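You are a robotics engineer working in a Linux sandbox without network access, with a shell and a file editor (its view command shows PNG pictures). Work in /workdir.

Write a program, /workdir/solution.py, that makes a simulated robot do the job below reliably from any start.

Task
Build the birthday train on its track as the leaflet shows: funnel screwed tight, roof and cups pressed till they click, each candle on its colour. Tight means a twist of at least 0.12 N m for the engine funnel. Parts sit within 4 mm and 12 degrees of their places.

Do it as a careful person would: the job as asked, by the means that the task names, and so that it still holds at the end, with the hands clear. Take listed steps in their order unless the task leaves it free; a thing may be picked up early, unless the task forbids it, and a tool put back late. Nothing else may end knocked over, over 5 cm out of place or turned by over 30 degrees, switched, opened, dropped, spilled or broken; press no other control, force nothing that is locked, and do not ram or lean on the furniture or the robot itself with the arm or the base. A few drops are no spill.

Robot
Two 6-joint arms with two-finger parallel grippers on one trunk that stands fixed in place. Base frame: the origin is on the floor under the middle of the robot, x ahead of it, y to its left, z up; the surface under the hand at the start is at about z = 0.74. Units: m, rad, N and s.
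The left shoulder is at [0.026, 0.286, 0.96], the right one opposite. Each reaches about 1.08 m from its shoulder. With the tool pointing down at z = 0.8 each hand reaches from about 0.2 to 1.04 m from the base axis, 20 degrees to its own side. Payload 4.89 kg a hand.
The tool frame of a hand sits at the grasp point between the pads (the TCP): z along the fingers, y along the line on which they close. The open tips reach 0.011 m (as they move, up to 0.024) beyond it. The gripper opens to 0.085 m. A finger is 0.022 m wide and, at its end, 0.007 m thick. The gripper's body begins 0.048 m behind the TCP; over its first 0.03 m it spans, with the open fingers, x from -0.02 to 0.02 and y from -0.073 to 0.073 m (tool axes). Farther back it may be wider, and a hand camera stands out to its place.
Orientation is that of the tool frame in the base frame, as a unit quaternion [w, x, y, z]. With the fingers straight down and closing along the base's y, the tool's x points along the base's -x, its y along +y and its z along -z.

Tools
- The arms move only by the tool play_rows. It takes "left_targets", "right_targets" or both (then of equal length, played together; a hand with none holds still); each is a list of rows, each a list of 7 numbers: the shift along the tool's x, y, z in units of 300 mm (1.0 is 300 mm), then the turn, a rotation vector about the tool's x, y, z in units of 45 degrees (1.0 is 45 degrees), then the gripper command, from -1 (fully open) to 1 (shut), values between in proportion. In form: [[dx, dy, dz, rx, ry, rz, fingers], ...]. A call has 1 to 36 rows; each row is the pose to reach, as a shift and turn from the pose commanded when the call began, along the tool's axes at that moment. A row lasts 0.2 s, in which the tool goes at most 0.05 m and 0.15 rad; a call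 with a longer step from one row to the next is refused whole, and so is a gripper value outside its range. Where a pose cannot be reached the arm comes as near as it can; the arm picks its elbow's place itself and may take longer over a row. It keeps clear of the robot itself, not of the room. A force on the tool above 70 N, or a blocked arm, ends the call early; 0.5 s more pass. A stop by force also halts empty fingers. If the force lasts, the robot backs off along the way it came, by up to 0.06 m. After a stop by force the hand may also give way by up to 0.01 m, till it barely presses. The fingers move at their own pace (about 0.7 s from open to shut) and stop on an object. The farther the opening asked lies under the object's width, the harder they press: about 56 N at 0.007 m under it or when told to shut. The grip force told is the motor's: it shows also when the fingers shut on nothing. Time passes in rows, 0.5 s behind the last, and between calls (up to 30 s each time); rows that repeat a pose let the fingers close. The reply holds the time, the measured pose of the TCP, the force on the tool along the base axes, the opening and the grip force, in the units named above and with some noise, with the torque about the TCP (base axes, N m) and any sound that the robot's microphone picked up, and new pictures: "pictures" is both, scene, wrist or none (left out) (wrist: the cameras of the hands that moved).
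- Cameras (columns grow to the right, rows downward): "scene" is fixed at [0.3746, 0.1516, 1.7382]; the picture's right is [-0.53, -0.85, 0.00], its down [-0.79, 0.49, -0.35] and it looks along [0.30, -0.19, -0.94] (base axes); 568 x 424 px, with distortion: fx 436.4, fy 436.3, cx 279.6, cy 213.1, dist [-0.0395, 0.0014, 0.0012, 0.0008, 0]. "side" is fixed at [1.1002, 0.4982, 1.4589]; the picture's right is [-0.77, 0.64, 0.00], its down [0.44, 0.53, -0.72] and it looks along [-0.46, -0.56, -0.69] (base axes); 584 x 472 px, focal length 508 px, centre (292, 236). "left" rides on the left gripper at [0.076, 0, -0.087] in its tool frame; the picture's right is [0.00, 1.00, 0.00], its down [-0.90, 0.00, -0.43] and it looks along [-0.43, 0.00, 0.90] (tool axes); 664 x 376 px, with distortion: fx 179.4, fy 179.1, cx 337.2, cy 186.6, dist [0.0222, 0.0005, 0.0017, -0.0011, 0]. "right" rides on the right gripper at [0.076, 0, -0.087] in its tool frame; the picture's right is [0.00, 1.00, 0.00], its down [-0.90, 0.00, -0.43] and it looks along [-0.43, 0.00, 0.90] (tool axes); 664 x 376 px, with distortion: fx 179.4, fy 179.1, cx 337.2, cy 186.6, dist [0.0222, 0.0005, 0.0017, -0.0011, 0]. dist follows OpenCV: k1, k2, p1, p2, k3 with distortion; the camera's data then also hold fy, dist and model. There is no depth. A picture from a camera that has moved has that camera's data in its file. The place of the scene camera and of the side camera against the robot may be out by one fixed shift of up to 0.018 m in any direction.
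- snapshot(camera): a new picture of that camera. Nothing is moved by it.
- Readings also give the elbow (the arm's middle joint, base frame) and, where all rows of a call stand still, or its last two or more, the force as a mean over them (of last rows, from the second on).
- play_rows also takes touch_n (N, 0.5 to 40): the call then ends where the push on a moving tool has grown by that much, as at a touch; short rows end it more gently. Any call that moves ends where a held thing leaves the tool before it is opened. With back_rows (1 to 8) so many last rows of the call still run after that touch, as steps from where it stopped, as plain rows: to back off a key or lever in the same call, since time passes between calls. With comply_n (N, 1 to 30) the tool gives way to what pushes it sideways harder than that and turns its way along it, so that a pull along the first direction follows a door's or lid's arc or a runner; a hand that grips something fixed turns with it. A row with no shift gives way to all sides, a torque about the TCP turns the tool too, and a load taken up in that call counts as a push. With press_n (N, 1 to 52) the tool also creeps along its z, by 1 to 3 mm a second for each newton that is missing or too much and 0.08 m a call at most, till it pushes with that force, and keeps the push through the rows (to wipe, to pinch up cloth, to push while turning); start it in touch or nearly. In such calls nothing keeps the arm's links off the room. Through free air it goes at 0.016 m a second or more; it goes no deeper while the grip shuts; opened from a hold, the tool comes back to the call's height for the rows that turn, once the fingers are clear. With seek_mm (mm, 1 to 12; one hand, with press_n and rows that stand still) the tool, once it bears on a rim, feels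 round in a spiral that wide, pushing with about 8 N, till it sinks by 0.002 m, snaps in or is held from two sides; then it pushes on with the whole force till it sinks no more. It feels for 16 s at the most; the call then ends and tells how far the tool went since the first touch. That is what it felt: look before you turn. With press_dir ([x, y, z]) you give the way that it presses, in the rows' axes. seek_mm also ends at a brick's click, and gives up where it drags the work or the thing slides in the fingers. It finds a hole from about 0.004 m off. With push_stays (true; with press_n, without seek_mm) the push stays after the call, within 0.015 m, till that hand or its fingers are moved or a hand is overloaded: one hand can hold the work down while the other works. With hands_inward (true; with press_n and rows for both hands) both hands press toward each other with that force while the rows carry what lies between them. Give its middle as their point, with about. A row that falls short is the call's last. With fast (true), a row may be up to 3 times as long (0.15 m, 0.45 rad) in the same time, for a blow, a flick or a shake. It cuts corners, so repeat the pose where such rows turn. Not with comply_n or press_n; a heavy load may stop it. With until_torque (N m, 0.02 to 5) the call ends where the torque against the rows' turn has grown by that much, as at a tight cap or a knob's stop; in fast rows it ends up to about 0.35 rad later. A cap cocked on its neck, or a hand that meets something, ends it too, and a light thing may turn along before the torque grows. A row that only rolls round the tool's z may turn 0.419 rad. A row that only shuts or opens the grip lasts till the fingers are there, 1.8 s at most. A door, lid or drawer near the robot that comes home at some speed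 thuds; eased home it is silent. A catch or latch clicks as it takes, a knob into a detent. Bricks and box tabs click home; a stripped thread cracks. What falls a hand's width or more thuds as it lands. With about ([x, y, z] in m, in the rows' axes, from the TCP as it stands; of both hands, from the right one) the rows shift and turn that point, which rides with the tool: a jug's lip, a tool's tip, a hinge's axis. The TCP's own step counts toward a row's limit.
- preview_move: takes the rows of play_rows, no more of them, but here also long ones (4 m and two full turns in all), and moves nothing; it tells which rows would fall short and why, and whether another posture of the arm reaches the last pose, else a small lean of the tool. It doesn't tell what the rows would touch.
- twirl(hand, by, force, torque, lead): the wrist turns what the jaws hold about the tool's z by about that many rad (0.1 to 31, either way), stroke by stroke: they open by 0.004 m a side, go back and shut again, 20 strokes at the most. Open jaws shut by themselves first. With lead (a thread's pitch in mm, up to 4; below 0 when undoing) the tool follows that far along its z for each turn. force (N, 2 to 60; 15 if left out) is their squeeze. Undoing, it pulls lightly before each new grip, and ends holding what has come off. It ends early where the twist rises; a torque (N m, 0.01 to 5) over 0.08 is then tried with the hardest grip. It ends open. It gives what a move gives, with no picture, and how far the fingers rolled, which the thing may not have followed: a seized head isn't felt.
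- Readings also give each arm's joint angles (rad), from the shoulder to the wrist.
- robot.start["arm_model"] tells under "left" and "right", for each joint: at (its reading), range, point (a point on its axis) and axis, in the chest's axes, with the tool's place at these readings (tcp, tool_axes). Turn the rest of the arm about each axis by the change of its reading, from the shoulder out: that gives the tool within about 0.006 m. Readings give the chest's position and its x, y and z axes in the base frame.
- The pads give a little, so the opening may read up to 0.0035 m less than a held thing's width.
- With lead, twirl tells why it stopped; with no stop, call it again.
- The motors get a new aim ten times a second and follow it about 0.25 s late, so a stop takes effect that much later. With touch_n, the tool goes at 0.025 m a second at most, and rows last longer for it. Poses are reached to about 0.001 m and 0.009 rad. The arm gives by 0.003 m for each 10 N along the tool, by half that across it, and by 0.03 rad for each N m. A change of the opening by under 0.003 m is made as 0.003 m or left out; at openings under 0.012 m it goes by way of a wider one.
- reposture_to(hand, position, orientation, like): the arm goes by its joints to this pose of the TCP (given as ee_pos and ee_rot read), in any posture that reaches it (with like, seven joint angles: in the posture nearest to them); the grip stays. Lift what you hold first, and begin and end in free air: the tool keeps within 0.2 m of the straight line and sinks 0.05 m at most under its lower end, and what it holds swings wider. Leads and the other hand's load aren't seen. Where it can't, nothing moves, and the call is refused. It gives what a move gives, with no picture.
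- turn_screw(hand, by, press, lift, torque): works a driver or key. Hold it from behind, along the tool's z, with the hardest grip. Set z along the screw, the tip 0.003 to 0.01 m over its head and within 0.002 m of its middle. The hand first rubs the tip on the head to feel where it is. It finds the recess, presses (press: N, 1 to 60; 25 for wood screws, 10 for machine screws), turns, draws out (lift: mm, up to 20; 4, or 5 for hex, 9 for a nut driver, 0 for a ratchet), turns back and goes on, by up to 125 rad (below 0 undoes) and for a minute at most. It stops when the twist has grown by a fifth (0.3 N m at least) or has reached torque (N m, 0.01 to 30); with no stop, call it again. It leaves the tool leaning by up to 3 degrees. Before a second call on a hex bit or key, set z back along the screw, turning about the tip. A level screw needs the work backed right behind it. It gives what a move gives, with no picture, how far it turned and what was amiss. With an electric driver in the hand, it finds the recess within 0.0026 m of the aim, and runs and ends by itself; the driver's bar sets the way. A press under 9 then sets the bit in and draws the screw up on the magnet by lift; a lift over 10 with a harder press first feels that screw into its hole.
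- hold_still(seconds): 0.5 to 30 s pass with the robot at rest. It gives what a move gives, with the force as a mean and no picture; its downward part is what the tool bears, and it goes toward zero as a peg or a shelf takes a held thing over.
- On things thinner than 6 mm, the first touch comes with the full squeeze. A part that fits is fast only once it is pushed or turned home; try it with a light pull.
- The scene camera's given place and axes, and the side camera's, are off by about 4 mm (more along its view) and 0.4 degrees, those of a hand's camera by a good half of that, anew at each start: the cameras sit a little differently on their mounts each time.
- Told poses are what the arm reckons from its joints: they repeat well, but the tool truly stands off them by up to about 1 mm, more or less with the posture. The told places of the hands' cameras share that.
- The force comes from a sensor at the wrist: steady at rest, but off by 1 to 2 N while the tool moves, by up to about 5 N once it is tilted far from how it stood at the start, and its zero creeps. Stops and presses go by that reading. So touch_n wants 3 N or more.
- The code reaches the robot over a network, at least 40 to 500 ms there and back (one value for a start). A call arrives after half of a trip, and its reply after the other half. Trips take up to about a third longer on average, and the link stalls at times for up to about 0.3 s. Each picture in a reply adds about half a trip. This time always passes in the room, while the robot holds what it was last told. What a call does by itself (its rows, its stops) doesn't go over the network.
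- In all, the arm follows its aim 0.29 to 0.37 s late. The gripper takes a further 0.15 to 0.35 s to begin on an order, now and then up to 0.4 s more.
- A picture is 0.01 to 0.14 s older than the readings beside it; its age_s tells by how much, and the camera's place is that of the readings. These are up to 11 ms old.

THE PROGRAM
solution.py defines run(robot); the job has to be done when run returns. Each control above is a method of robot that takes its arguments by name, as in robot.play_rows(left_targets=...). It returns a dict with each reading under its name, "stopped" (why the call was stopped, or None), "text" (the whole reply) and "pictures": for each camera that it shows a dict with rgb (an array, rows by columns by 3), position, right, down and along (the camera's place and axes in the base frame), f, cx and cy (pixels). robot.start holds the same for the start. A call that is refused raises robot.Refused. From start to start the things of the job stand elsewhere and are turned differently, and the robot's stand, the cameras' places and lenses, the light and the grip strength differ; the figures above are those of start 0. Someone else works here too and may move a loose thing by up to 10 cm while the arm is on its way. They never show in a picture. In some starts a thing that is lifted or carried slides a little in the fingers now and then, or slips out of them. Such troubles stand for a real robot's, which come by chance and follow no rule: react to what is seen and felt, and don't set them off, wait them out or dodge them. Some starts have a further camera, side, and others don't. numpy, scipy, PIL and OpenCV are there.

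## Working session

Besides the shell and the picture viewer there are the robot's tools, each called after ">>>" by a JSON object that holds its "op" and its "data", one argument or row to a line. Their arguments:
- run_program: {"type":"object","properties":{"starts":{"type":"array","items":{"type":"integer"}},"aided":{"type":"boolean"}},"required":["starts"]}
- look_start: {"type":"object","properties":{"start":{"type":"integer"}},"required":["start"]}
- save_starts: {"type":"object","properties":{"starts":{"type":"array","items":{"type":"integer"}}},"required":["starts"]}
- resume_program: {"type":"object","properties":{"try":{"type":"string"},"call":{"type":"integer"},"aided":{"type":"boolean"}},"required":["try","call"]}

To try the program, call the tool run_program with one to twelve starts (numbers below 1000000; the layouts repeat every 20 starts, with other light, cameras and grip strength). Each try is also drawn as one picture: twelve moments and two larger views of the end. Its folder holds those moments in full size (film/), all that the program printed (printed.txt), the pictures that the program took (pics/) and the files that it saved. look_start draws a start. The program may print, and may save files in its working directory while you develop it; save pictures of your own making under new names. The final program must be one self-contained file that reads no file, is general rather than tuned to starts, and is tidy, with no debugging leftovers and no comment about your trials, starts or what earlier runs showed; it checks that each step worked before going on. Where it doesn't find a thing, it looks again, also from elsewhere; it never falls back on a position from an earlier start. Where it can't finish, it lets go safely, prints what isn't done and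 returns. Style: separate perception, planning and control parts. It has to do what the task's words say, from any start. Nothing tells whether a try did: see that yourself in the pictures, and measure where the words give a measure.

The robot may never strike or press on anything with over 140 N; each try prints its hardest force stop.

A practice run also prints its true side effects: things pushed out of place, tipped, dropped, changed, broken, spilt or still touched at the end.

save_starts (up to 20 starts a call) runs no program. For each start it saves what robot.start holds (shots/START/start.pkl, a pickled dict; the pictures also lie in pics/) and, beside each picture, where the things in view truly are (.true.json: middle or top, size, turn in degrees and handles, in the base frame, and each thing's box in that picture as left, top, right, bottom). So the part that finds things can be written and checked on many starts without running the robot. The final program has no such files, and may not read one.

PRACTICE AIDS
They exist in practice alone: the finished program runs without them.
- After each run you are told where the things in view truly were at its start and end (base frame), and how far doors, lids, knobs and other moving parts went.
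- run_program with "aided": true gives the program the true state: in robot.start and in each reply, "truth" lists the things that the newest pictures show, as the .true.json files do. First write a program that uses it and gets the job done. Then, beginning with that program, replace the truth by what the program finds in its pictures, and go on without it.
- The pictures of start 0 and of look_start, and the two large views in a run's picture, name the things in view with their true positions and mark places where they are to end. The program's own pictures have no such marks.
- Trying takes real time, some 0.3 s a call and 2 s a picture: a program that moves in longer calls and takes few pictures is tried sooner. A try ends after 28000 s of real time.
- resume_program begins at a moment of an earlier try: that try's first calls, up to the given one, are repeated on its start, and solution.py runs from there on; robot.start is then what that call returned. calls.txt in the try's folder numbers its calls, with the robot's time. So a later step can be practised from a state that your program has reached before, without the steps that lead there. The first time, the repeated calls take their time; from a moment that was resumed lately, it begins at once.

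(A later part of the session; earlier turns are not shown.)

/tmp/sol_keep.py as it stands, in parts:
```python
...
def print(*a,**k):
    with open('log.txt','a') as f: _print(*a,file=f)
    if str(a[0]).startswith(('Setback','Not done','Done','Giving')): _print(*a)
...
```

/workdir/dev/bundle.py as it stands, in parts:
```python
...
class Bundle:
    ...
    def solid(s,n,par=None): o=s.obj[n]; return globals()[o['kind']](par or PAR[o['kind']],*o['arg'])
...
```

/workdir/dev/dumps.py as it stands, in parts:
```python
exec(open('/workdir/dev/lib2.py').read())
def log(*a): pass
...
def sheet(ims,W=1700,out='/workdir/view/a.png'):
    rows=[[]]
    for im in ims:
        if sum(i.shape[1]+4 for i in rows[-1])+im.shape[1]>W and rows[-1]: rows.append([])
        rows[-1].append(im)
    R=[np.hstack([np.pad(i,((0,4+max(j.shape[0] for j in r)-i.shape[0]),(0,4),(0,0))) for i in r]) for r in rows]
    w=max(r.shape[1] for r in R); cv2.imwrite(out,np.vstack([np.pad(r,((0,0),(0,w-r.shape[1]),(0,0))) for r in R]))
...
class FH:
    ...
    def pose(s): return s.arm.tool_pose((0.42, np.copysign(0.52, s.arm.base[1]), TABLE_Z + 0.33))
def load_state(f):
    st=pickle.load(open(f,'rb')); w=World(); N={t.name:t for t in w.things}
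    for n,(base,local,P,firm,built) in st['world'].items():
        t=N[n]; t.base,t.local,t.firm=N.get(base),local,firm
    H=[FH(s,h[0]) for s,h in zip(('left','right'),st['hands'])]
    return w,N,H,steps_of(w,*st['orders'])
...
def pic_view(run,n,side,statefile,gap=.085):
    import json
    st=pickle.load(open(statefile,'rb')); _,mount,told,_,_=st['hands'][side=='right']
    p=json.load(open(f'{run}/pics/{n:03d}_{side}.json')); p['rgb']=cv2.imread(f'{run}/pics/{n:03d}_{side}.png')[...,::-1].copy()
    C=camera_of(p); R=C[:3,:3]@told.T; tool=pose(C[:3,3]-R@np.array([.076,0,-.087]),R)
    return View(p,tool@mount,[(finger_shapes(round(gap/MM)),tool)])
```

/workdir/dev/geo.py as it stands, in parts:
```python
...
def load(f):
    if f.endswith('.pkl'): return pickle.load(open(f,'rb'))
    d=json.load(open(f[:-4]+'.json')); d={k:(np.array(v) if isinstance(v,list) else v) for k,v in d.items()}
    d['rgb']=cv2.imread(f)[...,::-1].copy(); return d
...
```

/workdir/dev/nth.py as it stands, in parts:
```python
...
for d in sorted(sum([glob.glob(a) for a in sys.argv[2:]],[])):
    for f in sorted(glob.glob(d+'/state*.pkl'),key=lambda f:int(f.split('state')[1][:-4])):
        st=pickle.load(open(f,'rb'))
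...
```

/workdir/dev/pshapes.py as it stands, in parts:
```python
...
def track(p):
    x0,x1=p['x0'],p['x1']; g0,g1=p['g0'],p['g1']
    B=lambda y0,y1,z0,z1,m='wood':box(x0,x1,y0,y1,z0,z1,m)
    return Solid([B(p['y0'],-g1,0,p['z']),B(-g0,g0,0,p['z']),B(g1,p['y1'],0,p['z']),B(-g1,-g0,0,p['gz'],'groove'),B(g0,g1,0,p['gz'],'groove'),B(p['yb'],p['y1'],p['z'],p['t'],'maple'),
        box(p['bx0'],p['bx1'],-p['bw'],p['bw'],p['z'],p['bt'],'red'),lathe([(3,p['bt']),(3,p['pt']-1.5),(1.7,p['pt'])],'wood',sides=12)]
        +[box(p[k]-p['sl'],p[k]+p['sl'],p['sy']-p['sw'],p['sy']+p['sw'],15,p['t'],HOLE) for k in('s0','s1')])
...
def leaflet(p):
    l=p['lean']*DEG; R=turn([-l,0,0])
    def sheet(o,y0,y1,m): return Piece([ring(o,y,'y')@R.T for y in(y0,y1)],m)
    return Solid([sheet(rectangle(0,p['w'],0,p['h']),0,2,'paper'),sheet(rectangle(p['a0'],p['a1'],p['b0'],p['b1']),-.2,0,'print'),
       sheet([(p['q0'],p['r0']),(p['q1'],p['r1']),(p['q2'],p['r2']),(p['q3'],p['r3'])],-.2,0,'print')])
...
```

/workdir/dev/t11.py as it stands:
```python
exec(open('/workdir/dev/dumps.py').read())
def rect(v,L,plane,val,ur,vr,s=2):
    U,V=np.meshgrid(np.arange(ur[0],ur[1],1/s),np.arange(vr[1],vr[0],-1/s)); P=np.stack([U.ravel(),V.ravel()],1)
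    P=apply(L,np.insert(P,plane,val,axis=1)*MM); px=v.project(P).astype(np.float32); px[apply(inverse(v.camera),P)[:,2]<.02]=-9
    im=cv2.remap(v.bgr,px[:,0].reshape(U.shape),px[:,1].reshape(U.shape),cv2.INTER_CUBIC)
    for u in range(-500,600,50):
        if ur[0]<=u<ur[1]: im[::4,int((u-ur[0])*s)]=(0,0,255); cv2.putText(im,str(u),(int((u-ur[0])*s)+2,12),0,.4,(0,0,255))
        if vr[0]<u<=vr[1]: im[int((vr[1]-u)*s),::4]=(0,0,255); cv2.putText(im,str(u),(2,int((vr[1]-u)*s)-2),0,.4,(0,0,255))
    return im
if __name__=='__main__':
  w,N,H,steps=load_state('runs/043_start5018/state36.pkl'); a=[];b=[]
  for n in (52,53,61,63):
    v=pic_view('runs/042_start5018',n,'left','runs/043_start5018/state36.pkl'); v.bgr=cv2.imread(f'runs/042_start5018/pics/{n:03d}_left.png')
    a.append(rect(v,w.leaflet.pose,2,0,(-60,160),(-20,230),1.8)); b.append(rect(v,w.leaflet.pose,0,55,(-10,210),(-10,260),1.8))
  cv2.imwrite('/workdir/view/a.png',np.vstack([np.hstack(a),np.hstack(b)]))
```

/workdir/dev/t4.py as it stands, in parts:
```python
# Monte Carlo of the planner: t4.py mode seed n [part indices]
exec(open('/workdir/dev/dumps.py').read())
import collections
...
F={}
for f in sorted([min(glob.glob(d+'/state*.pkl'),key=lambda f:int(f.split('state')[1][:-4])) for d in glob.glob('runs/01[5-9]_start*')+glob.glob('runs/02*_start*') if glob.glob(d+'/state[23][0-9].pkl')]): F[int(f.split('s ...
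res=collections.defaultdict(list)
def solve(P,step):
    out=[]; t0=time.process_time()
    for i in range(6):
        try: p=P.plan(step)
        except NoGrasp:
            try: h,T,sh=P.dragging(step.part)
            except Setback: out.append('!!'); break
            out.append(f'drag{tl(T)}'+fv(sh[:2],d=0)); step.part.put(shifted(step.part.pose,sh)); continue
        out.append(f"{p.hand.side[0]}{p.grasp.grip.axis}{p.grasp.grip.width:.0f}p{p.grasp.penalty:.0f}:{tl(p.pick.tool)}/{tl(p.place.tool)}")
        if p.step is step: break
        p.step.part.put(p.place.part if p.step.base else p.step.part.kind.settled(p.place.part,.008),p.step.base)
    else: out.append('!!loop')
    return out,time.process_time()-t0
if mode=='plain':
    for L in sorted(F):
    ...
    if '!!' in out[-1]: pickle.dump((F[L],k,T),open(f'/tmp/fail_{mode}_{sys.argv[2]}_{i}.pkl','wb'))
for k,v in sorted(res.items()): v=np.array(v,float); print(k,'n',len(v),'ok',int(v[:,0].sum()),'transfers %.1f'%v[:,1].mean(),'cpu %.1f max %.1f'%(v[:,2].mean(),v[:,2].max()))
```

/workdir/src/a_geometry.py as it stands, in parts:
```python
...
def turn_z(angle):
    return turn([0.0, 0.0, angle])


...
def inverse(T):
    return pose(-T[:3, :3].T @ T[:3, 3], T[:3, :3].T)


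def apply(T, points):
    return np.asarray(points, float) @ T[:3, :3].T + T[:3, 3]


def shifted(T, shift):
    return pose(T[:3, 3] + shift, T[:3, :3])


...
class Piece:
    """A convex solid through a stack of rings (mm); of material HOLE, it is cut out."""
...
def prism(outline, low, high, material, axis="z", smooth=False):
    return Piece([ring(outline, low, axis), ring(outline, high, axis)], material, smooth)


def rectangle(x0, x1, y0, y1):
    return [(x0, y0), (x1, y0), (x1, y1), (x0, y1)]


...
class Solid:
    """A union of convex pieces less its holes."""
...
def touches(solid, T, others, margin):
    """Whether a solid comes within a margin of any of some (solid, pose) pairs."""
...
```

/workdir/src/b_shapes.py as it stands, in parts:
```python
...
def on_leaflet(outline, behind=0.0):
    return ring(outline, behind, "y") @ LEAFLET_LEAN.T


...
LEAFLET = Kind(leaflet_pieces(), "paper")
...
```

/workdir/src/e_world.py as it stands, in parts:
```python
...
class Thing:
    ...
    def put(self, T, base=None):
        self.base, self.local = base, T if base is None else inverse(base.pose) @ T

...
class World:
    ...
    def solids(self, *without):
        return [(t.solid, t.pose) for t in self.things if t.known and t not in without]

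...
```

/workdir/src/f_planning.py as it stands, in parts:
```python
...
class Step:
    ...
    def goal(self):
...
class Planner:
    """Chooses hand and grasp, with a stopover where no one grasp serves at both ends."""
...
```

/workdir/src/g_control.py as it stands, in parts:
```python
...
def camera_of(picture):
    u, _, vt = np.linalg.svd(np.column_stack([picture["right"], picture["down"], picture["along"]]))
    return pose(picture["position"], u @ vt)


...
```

View /workdir/view/a.png

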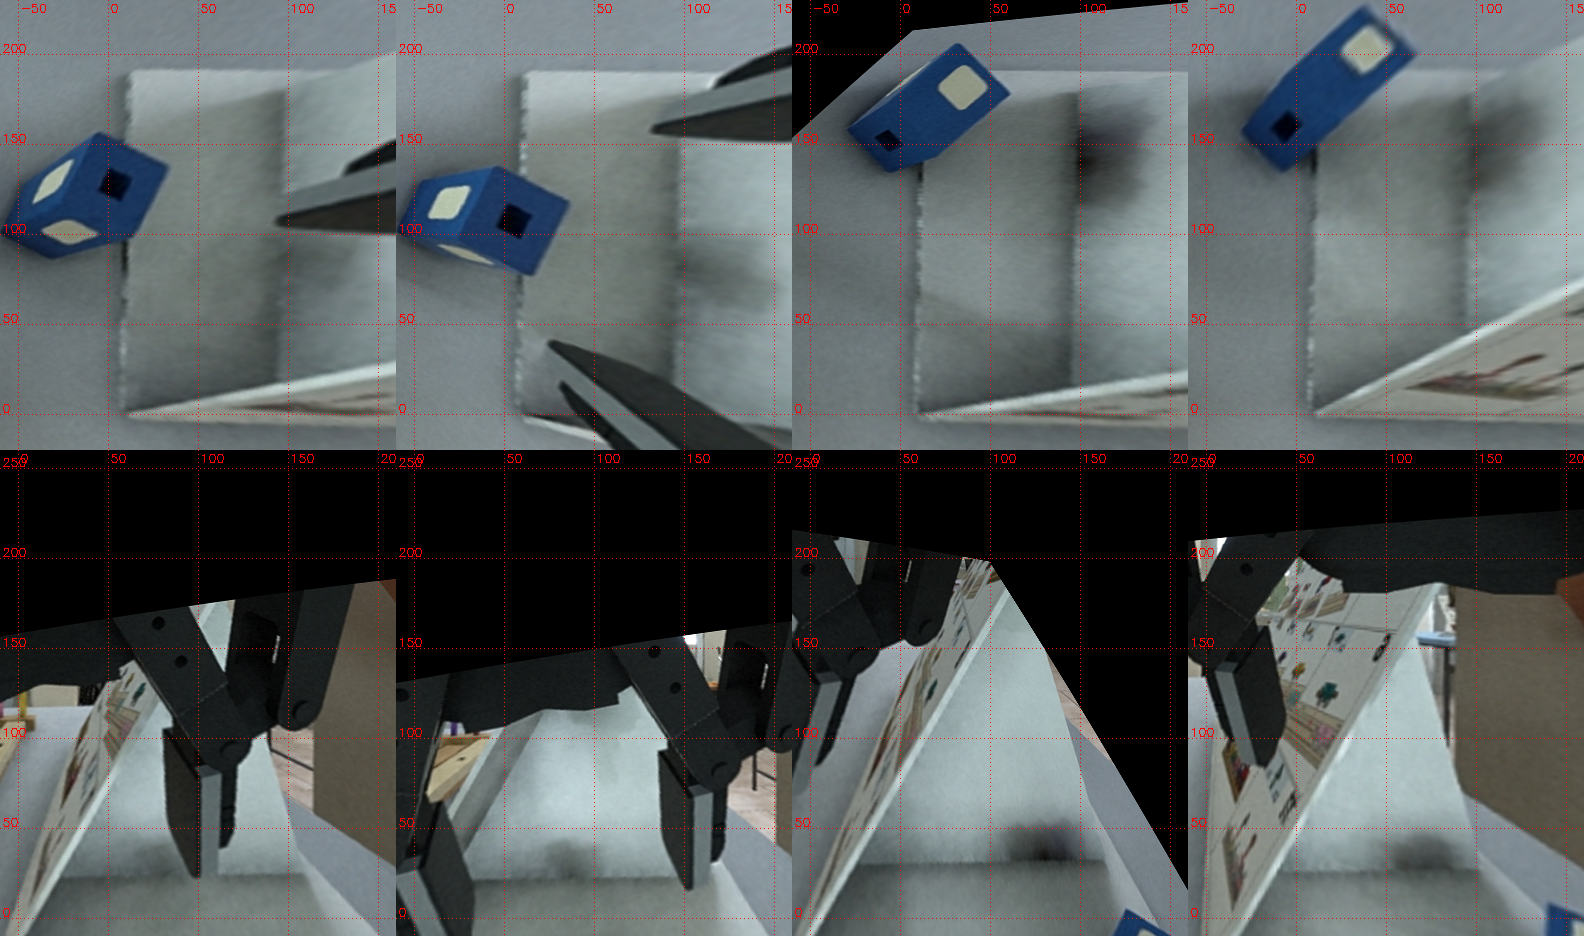

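```bash
cd /workdir && export OMP_NUM_THREADS=1 && cat > dev/t12.py <<'E'
__name__='x'; exec(open('/workdir/dev/t11.py').read())
import json,os
out={0:[],1:[]}
for run in sorted(glob.glob('runs/039_start*')+glob.glob('runs/040_start*')+glob.glob('runs/03[3-8]_start*')):
    fs=glob.glob(run+'/state*.pkl')
    if not fs: continue
    f=min(fs,key=lambda f:int(f.split('state')[1][:-4]))
    try: w,N,H,steps=load_state(f)
    except Exception: continue
    L=w.leaflet.pose; best={0:(0,None),1:(0,None)}
    for j in glob.glob(run+'/pics/*_left.json')+glob.glob(run+'/pics/*_right.json'):
        p=json.load(open(j)); C=camera_of(p); c=apply(inverse(L),C[:3,3])
        for side,x in((0,.095),(1,.339)):
            off=(-c[0] if side==0 else c[0]-.434); q=apply(inverse(C),apply(L,(x,.14,0)))
            if off>.03 and c[1]>-.03 and q[2]>.05 and abs(q[0]/q[2])<1.4 and -.9<q[1]/q[2]<.15:
                sc=min(off,.12)+c[1]
                if sc>best[side][0]: best[side]=(sc,j)
    for side in(0,1):
        if best[side][1] and len(out[side])<8:
            j=best[side][1]; n,hand=os.path.basename(j)[:-5].split('_'); v=pic_view(run,int(n),hand,f); v.bgr=cv2.imread(j[:-5]+'.png')
            im=rect(v,L,2,0,(-40,140) if side==0 else (294,474),(-20,230),1.15); cv2.putText(im,run[9:],(40,28),0,.45,(0,160,0)); out[side].append(im)
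print({k:len(v) for k,v in out.items()})
sheet(out[0]+out[1],W=1700)
E
python dev/t12.py
```

```text
{0: 6, 1: 4}
```

View /workdir/view/a.png

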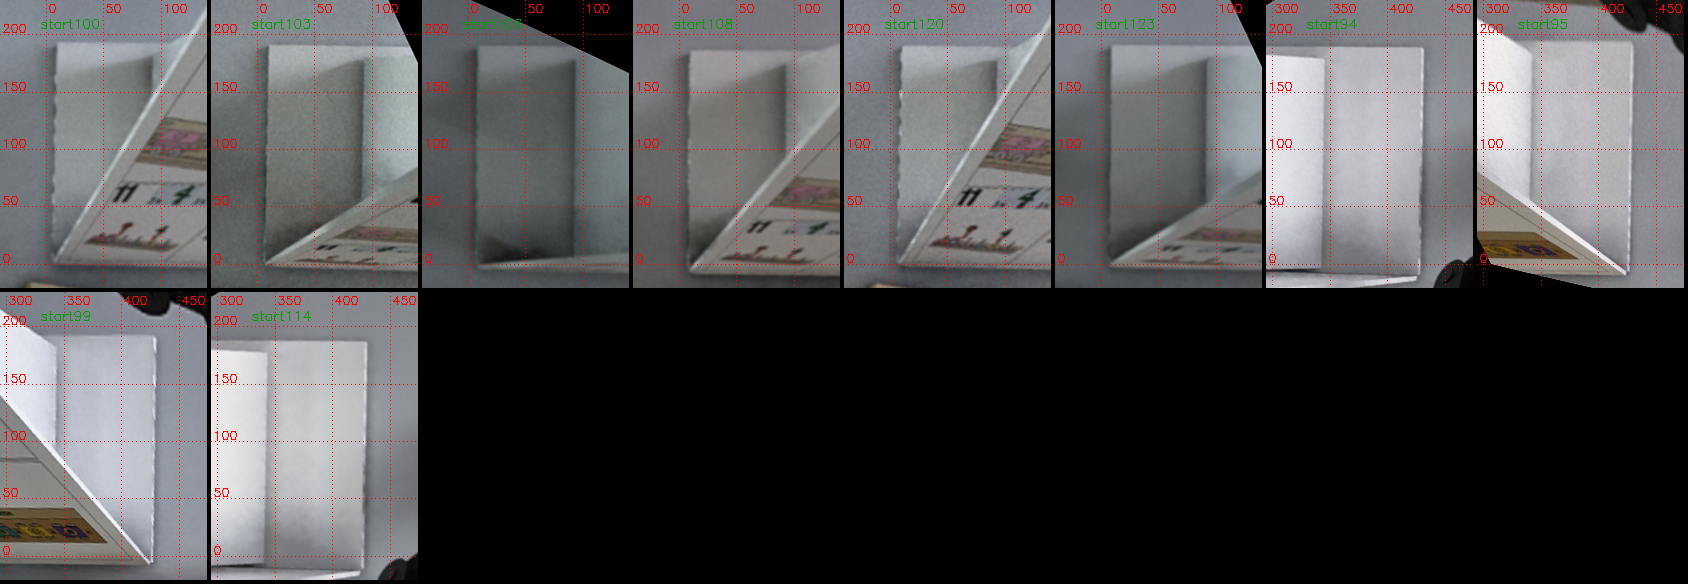

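```bash
cd /workdir && export OMP_NUM_THREADS=1 && cat dev/ed.py && sed -n 95,215p src/c_vision.py && cat > dev/t13.py <<'E'
# planner Monte Carlo over landing places of dropped parts: t13.py SRC seed n
import sys; SRC=sys.argv[1]
exec(open('/workdir/dev/dumps.py').read().replace("exec(open('/workdir/dev/lib2.py').read())","exec(open('/workdir/dev/lib2.py').read().replace('/workdir/src',SRC))"))
import collections
seed,n=int(sys.argv[2]),int(sys.argv[3]); only=list(map(int,sys.argv[4:]))
F={}
for d in sorted(glob.glob('runs/01[5-9]_start*')+glob.glob('runs/0[234]*_start*')):
    fs=glob.glob(d+'/state[23][0-9].pkl')
    if fs: F[int(d.split('start')[1])%20]=min(fs,key=lambda f:int(f.split('state')[1][:-4]))
TRUE=Solid([Piece([on_leaflet(rectangle(7,428,0,300)),on_leaflet(rectangle(7,428,0,300),4)],'paper'),prism([(3,0),(180,0),(110,182)],92,344,'paper','x')])
src=open('/workdir/dev/t4.py').read(); exec(src[src.index('def solve'):src.index("if mode=='plain'")])
bad=0; tot=0; cpu=0
for i in only or range(n):
    rng=np.random.default_rng([seed,i]); L=rng.choice(sorted(F)); k=rng.choice([0,0,1,1,2,2,3,4,5,6,7,8,5,6,7,8,9,12,13,17,18])
    w,N,H,steps=load_state(F[L]); P=Planner(w,H)
    for s in steps[:k]: s.part.put(s.goal(),s.base)
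    s=steps[k]; t=s.part; others=[(TRUE if so is LEAFLET.solid else so,T) for so,T in w.solids(t)]
    for _ in range(200):
        ri=rng.integers(0,len(t.kind.rests)); u=max(rng.uniform(-.7,1),0); c=t.middle+u*(s.goal()[:3,3]-t.middle)+rng.normal(0,.035,3)
        T=pose((0,0,.74),turn_z(rng.uniform(0,7)))@t.kind.rests[ri]; T=shifted(T,(c-apply(T,t.solid.centre))*(1,1,0)); c=apply(T,t.solid.centre)
        if not touches(t.solid,T,others,.001) and .36<c[0]<1.12 and -.56<c[1]<.5: break
    else: continue
    t.put(T); out,tt=solve(P,s); tot+=1; cpu+=tt; f='!!' in out[-1]; bad+=f
    if f or only or tt>30: print('FAIL' if f else 'ok',i,'L',L,t.name,ri,'leaf',apply(inverse(w.leaflet.pose),c)[:2].round(3),'track',apply(inverse(w.track.pose),c)[:2].round(3),c.round(3),out,round(tt),flush=True)
print('total',tot,'bad',bad,'cpu %.1f'%(cpu/tot))
E
cp -r src old/v25src 2>/dev/null; diff -r src old/v25 >/dev/null && echo same; (python dev/t13.py /workdir/old/v25src 1 250 > /tmp/mc_old1.txt 2>&1 &) ; (python dev/t13.py /workdir/old/v25src 2 250 > /tmp/mc_old2.txt 2>&1 &) ; sleep 420; cat /tmp/mc_old1.txt /tmp/mc_old2.txt
```

```text
def sub(f,a,b,n=1):
    f='/workdir/src/'+f if '/' not in f else f
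    s=open(f).read(); assert s.count(a)>=1,(f,a); open(f,'w').write(s.replace(a,b) if n==0 else s.replace(a,b,n))
def between(f,a,b,new):
    f='/workdir/src/'+f if '/' not in f else f
    s=open(f).read(); i=s.index(a); j=s.index(b,i) if b else len(s); open(f,'w').write(s[:i]+new+s[j:])
        xy = np.clip(local[..., :2] / np.maximum(local[..., 2:], 1e-4), -3, 3)
        x, y = xy[..., 0], xy[..., 1]
        k1, k2, p1, p2, k3 = self.dist
        r2 = x * x + y * y
        radial = 1 + r2 * (k1 + r2 * (k2 + r2 * k3))
        bent = np.stack([x * radial + 2 * p1 * x * y + p2 * (r2 + 2 * x * x),
                         y * radial + p1 * (r2 + 2 * y * y) + 2 * p2 * x * y], -1)
        return bent * self.focal + self.middle

    def rays(self, pixels):
        flat = (np.asarray(pixels, float).reshape(-1, 1, 2) - self.middle) / self.focal
        xy = cv2.undistortPoints(flat, np.eye(3), self.dist).reshape(-1, 2)
        return unit(np.column_stack([xy, np.ones(len(xy))])) @ self.camera[:3, :3].T

    def on_level(self, pixels, z):
        rays = self.rays(pixels)
        return self.camera[:3, 3] + rays * ((z - self.camera[2, 3]) / np.minimum(rays[:, 2:], -1e-3))

    def contains(self, pixels, margin=3):
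        return ((pixels > margin) & (pixels < self.size - 1 - margin)).all(-1)

    def sample(self, image, pixels):
        grid = pixels.reshape(len(pixels), -1, 2).astype(np.float32)
        values = cv2.remap(image, grid, None, cv2.INTER_LINEAR, borderMode=cv2.BORDER_REPLICATE)
        return values.reshape(pixels.shape[:-1] + image.shape[2:])

    def colour_map(self, material):
        if "hsv" not in self.maps:
            self.maps["hsv"] = to_hsv(cv2.GaussianBlur(self.rgb, (0, 0), 0.7))
        if material not in self.maps:
            self.maps[material] = likeness(self.maps["hsv"], COLOURS[material]).astype(np.float32)
        return self.maps[material]

    def cast(self, solid, T, rays):
        return solid.cast(apply(inverse(T), self.camera[:3, 3]), rays @ T[:3, :3])

    def first_hit(self, things, rays):
        """Distance and material of the nearest of several (solid, pose) pairs along each ray."""
        depth, material = np.full(len(rays), np.inf), np.full(len(rays), "", "U8")
        for solid, T in things:
            d, m, _ = self.cast(solid, T, rays)
            material = np.where(d < depth, m, material)
            depth = np.minimum(depth, d)
        return depth, material


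@dataclass
class Edges:
    """Points on the edges of a solid that a view should show, with the materials on both sides."""
    points: np.ndarray
    across: np.ndarray
    sides: np.ndarray


def visible_edges(view, solid, T, others=(), focus=None, most=300, clear=1.8):
    eye = apply(inverse(T), view.camera[:3, 3])
    facing = [((eye - solid.starts) * n).sum(1) > 0 for n in (solid.left, solid.right)]
    index = np.flatnonzero((facing[0] != facing[1]) | (solid.sharp & (facing[0] | solid.edge_of_hole)))
    a, b = solid.starts[index], solid.ends[index]
    length = np.linalg.norm(view.project(apply(T, a)) - view.project(apply(T, b)), axis=1)
    length = np.minimum(length, 60 + np.minimum(length, 600) / 4)
    marks = np.arange(0.5, length.sum(), max(1.5, length.sum() / (3 * most)))
    ends = np.cumsum(length)
    k = np.searchsorted(ends, marks)
    share = 1 - (ends[k] - marks) / length[k]
    points = a[k] + share[:, None] * (b - a)[k]
    pixels = view.project(apply(T, points))
    along = unit(view.project(apply(T, points + 0.1 * MM * unit(b - a)[k])) - pixels)
    across = along[:, ::-1] * (1, -1)
    wanted = focus is None or np.linalg.norm(apply(T, points) - focus, axis=1) < 0.11
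    ahead = apply(inverse(view.camera) @ T, points)[:, 2] > 0.05
    keep = np.flatnonzero(view.contains(pixels, 6) & wanted & ahead)
    if not len(keep):
        return Edges(points[keep], across[keep], np.zeros((0, 2), "U8"))
    steps = np.array([-clear, -0.3, 0.3, clear])
    rays = view.rays(pixels[keep, None] + steps[:, None] * across[keep, None])
    depth, material, normal = view.cast(solid, T, rays)
    other_depth, other_material = view.first_hit(list(others) + view.blockers, rays)
    distance = np.linalg.norm(points[keep] - eye, axis=1)[:, None]
    hidden = (other_depth.reshape(-1, 4) < distance - 1.5 * MM).any(1)
    behind = other_depth < depth - 1.5 * MM
    material = np.where(behind, other_material, material).reshape(-1, 4)
    normal = np.where(behind[:, None], 0, normal).reshape(-1, 4, 3)
    in_front = (depth.reshape(-1, 4)[:, 1:3] > 0.99 * distance).any(1)
    agree = (normal[:, :-1] * normal[:, 1:]).sum(2)
    crease = (agree[:, 1] < 0.85) & (agree[:, [0, 2]] > 0.9).all(1) & (material[:, 1] != HOLE)
    clean = (material[:, 0] == material[:, 1]) & (material[:, 2] == material[:, 3])
    good = in_front & ~hidden & clean & ((material[:, 1] != material[:, 2]) | crease)
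    keep = keep[good]
    return Edges(points[keep], across[keep], material[good, 1:3])


def find_edges(view, edges, T, span):
    """Where the picture shows each edge point, searched across it, and the weight of that find."""
    pixels = view.project(apply(T, edges.points))
    steps = np.arange(-span - 2, span + 2.01, 0.5)
    line = pixels[:, None] + steps[:, None] * edges.across[:, None]
    along = edges.across[:, None, ::-1] * (0.8, -0.8)
    profile = sum(view.sample(view.rgb, line + k * along) for k in (-1, 0, 1)) / 3
    profile = cv2.GaussianBlur(profile, (5, 1), 1.0)
    contrast = np.linalg.norm(profile[:, 5:-3] - profile[:, 3:-5], axis=2)
    hsv = to_hsv(profile)
    beside = hsv[:, :-8], hsv[:, 8:]
    limits = [limits_of(edges.sides[:, k])[:, None] * IN_SHADOW for k in (0, 1)]
    score = contrast * np.exp(-(steps[4:-4] / span) ** 2)
    for k in (0, 1):
        fits = likeness(beside[k], limits[k])
        unknown = (edges.sides[:, k] == "")[:, None]
        score *= 0.02 + np.where(unknown, np.maximum(fits, 1 - likeness(beside[k], limits[1 - k])), fits)
        shaded = np.isin(edges.sides[:, k], (HOLE, "groove"))[:, None]
        score *= ~shaded | (beside[k][..., 2] < beside[1 - k][..., 2])
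    peak = (contrast[:, 1:-1] >= contrast[:, :-2]) & (contrast[:, 1:-1] > contrast[:, 2:])
    score = score[:, 1:-1] * peak
    best = score.argmax(1)
    rows = np.arange(len(best))
    before, top, after = (contrast[rows, best + k] for k in range(3))
    offset = steps[5:-5][best] + 0.25 * np.clip((after - before) / (2 * top - before - after + 1e-9), -1, 1)
    strength = score[rows, best] * np.exp((offset / span) ** 2)
    weight = strength ** 2 / (strength ** 2 + 0.1 ** 2)
    weight *= np.where(edges.sides[:, 0] == edges.sides[:, 1], 0.4, 1.0)
    return pixels + offset[:, None] * edges.across, weight
same
FAIL 20 L 6 funnel 1 leaf [-0.014  0.019] track [-0.075  0.127] [1.008 0.167 0.751] ['!!'] 19
```

```bash
cd /workdir && grep -n "def " src/d_fitting.py && sed -n '/^def blobs/,/^def likely_poses/p' src/d_fitting.py; grep -n "paper" src/c_vision.py; sleep 400; cat /tmp/mc_old1.txt /tmp/mc_old2.txt
```

```text
3:def twice(R):
8:def edge_equations(view, edges, T, about, span):
32:    def match(self):
37:    def is_refuted(self):
41:    def placed(self):
45:def spread(shift_mm, height_mm, tilt_deg, yaw_deg):
49:def fit_bodies(views, bodies, others, spans=(6, 4, 3, 2.5), camera_spread=None):
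80:def best_fit(views, guesses, others):
87:def body_edges(views, bodies, others):
106:    def __init__(self, views, solid, T, others=(), cells=26, alone=False):
113:    def add(self, view, solid, others, cells, alone):
142:    def scores(self, moves):
154:    def score(self):
157:    def climb(self, steps, rounds):
171:def sliding_steps(shift, angle):
175:def by_colours(views, solid, T, others, shift=4 * MM):
181:def best_match(solid, guesses, others):
193:def blobs(view, kind, others):
218:def on_table(points):
222:def poses_at(kind, rest, spot):
230:def stray_colour(view, colour, others):
243:def stray_spots(views, kind, others, middle, reach, cell):
266:def attitudes(kind):
275:def distinct(kind, matches):
285:def likely_poses(kind, views, others, spot):
def blobs(view, kind, others):
    """Spots on the table where an unexplained patch of a kind's colour is about as large as it."""
    mask = (view.colour_map(kind.colour) > 0.45).astype(np.uint8)
    mask = cv2.morphologyEx(mask, cv2.MORPH_CLOSE, np.ones((3, 3), np.uint8))
    rows, columns = np.nonzero(mask[::2, ::2])
    if not len(rows):
        return []
    pixels = 2 * np.column_stack([columns, rows])
    level = TABLE_Z + (kind.solid.high - kind.solid.low).min() / 2
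    free = on_table(view.on_level(pixels, level))
    if free.any():
        free[free] = np.isinf(view.first_hit(list(others) + view.blockers, view.rays(pixels[free]))[0])
    mask = np.zeros_like(mask[::2, ::2])
    mask[rows[free], columns[free]] = 1
    _, _, stats, centres = cv2.connectedComponentsWithStats(mask)
    spots = []
    for area, centre in zip(4 * stats[1:, cv2.CC_STAT_AREA], 2 * centres[1:]):
        spot = view.on_level(centre[None], level)[0]
        sight = spot - view.camera[:3, 3]
        scale = view.focal[0] / (sight @ view.camera[:3, 2])
        if 0.08 < area / (np.median(kind.solid.high - kind.solid.low) * 2 * kind.solid.radius * scale ** 2) < 3:
            spots.append(spot)
    return spots


def on_table(points):
    return ((points[..., :2] > TABLE_AREA[0]) & (points[..., :2] < TABLE_AREA[1])).all(-1)


def poses_at(kind, rest, spot):
    """A kind in one of its resting poses with its middle over a spot, at all headings."""
    turns = kind.turns if abs(rest[2, 2]) > 0.99 else 1
    for yaw in np.arange(0, 360 / turns, 22.5) * DEG:
        T = pose((0, 0, TABLE_Z), turn_z(yaw)) @ rest
        yield shifted(T, (spot - apply(T, kind.solid.centre)) * (1, 1, 0))


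def stray_colour(view, colour, others):
    """At half size: a colour where no known solid accounts for it, where the view can tell, and its depths."""
    shown = view.colour_map(colour)[::2, ::2]
    pixels = 2 * np.indices(shown.shape)[::-1].reshape(2, -1).T
    depth, material = (a.reshape(shown.shape) for a in view.first_hit(others + view.blockers, view.rays(pixels)))
    explained = np.zeros_like(shown)
    for name in set(np.unique(material)) - {""}:
        near = cv2.dilate((material == name).astype(np.float32), np.ones((5, 5)))
        anything = name in (colour, "paper") or (colour == "black" and name in (HOLE, "groove"))
        explained = np.maximum(explained, near * (1 if anything else view.colour_map(name)[::2, ::2]))
    return np.dstack([shown * (1 - explained), 1 - shown * explained, np.minimum(depth, 9)]).astype(np.float32)


def stray_spots(views, kind, others, middle, reach, cell):
    """Points within reach of a middle where views agree on stray colour of a kind, the clearest first."""
    axes = [np.arange(c - reach, c + reach, cell) for c in middle[:2]] + [TABLE_Z + np.arange(cell / 2, 0.09, cell)]
    points = np.stack(np.meshgrid(*axes, indexing="ij"), -1)
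    votes, voters = np.zeros((2, *points.shape[:3]))
    for view in views:
        pixels = view.project(points)
        stray, sure, depth = np.moveaxis(view.sample(stray_colour(view, kind.colour, others), pixels / 2), -1, 0)
        sight = points - view.camera[:3, 3]
        in_sight = view.contains(pixels) & (depth > np.linalg.norm(sight, axis=-1) - cell) & (sight[..., 2] < 0)
        votes, voters = votes + in_sight * stray, voters + in_sight * sure
    away = np.linalg.norm(points[..., :2] - middle[:2], axis=-1) / reach
    filled = (votes / (voters + 0.5)) ** 3 * on_table(points) * np.exp((TABLE_Z - points[..., 2]) / 0.08 - away ** 2)
    spots = []
    while len(spots) < 4 and (density := gaussian_filter(filled, 6 * MM / cell)).max() > 0.015:
        peak = points.reshape(-1, 3)[density.argmax()]
        near = np.linalg.norm(points - peak, axis=-1) < 1.3 * kind.solid.radius + cell
        spots.append(np.average(points[near], 0, filled[near] + 1e-9))
        log("spot", spots[-1], density.max())
        filled[np.linalg.norm(points - spots[-1], axis=-1) < 1.3 * kind.solid.radius + cell] = filled[near] = 0
    return spots


def attitudes(kind):
    """Rotations that cover all the ways in which a kind can lie."""
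    count = 120 if kind.turns == ROUND else 36
    height, around = np.linspace(1, -1, count), np.arange(count) * np.pi * (3 - 5 ** 0.5)
    radius = np.sqrt(1 - height ** 2)
    axes = np.column_stack([radius * np.cos(around), radius * np.sin(around), height])
    return [turn_onto(UP, axis) @ turn_z(spin * DEG) for axis in axes for spin in np.arange(0, 360 / kind.turns, 30)]


def distinct(kind, matches):
    """The (score, pose) matches, best first, without those that are much like a better one."""
    kept = []
    for score, T in sorted(matches, key=lambda match: -match[0]):
        twins = (T @ np.array(kind.symmetries))[:, :3, :3]
        if all((twins * other[:3, :3]).sum((1, 2)).max() < 1 + 2 * np.cos(20 * DEG) for _, other in kept):
            kept.append((score, T))
    return kept


def likely_poses(kind, views, others, spot):
22:    "paper": (0, 180, 0.00, 0.18, 0.65, 2.20),
31:PALE = ("paper", "cream", "white", "steel", HOLE)
Traceback (most recent call last):
  File "<string>", line 4, in solve
  File "/workdir/old/v25src/f_planning.py", line 423, in plan
    raise NoGrasp(f"no grasp brings the {part.name} to its place")
NoGrasp: no grasp brings the cab to its place

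During handling of the above exception, another exception occurred:

Traceback (most recent call last):
  File "/workdir/dev/t13.py", line 23, in <module>
    t.put(T); out,tt=solve(P,s); tot+=1; cpu+=tt; f='!!' in out[-1]; bad+=f
                     ~~~~~^^^^^
  File "<string>", line 6, in solve
  File "/workdir/old/v25src/f_planning.py", line 352, in dragging
    spot = np.r_[middle[:2], points[np.linalg.norm((points - middle)[:, :2], axis=1) < 0.014, 2].max()]
                             ~~~~~~~~~~~~~~~~~~~~~~~~~~~~~~~~~~~~~~~~~~~~~~~~~~~~~~~~~~~~~~~~~~~~~~~^^
ValueError: zero-size array to reduction operation maximum which has no identity
FAIL 20 L 6 funnel 1 leaf [-0.014  0.019] track [-0.075  0.127] [1.008 0.167 0.751] ['!!'] 19
ok 139 L 9 pink wagon 3 leaf [ 0.241 -0.428] track [ 0.324 -0.332] [ 0.449 -0.184  0.754] ['rx56p3:40/41', 'rx56p3:59/40'] 30
ok 151 L 4 purple wagon 3 leaf [ 0.349 -0.317] track [ 0.39  -0.217] [ 0.617 -0.154  0.754] ['rx56p3:40/41', 'rx56p3:49/50'] 31
```

```bash
cd /workdir && md5sum solution.py old/final_a.py && diff -r src old/v25 && echo "src unchanged"; pgrep -af t13; echo; grep -v '^ ' /tmp/mc_old1.txt | cut -c1-200; cat /tmp/mc_old2.txt | cut -c1-200
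```

```text
12575f52f537e826dd8a260c9e06b71a  solution.py
12575f52f537e826dd8a260c9e06b71a  old/final_a.py
src unchanged

Traceback (most recent call last):
NoGrasp: no grasp brings the cab to its place

During handling of the above exception, another exception occurred:

Traceback (most recent call last):
ValueError: zero-size array to reduction operation maximum which has no identity
FAIL 20 L 6 funnel 1 leaf [-0.014  0.019] track [-0.075  0.127] [1.008 0.167 0.751] ['!!'] 19
ok 139 L 9 pink wagon 3 leaf [ 0.241 -0.428] track [ 0.324 -0.332] [ 0.449 -0.184  0.754] ['rx56p3:40/41', 'rx56p3:59/40'] 30
ok 151 L 4 purple wagon 3 leaf [ 0.349 -0.317] track [ 0.39  -0.217] [ 0.617 -0.154  0.754] ['rx56p3:40/41', 'rx56p3:49/50'] 31
FAIL 218 L 4 cup 4 0 leaf [0.421 0.078] track [0.476 0.175] [ 1.012 -0.225  0.749] ['!!'] 2
total 250 bad 2 cpu 4.5
```

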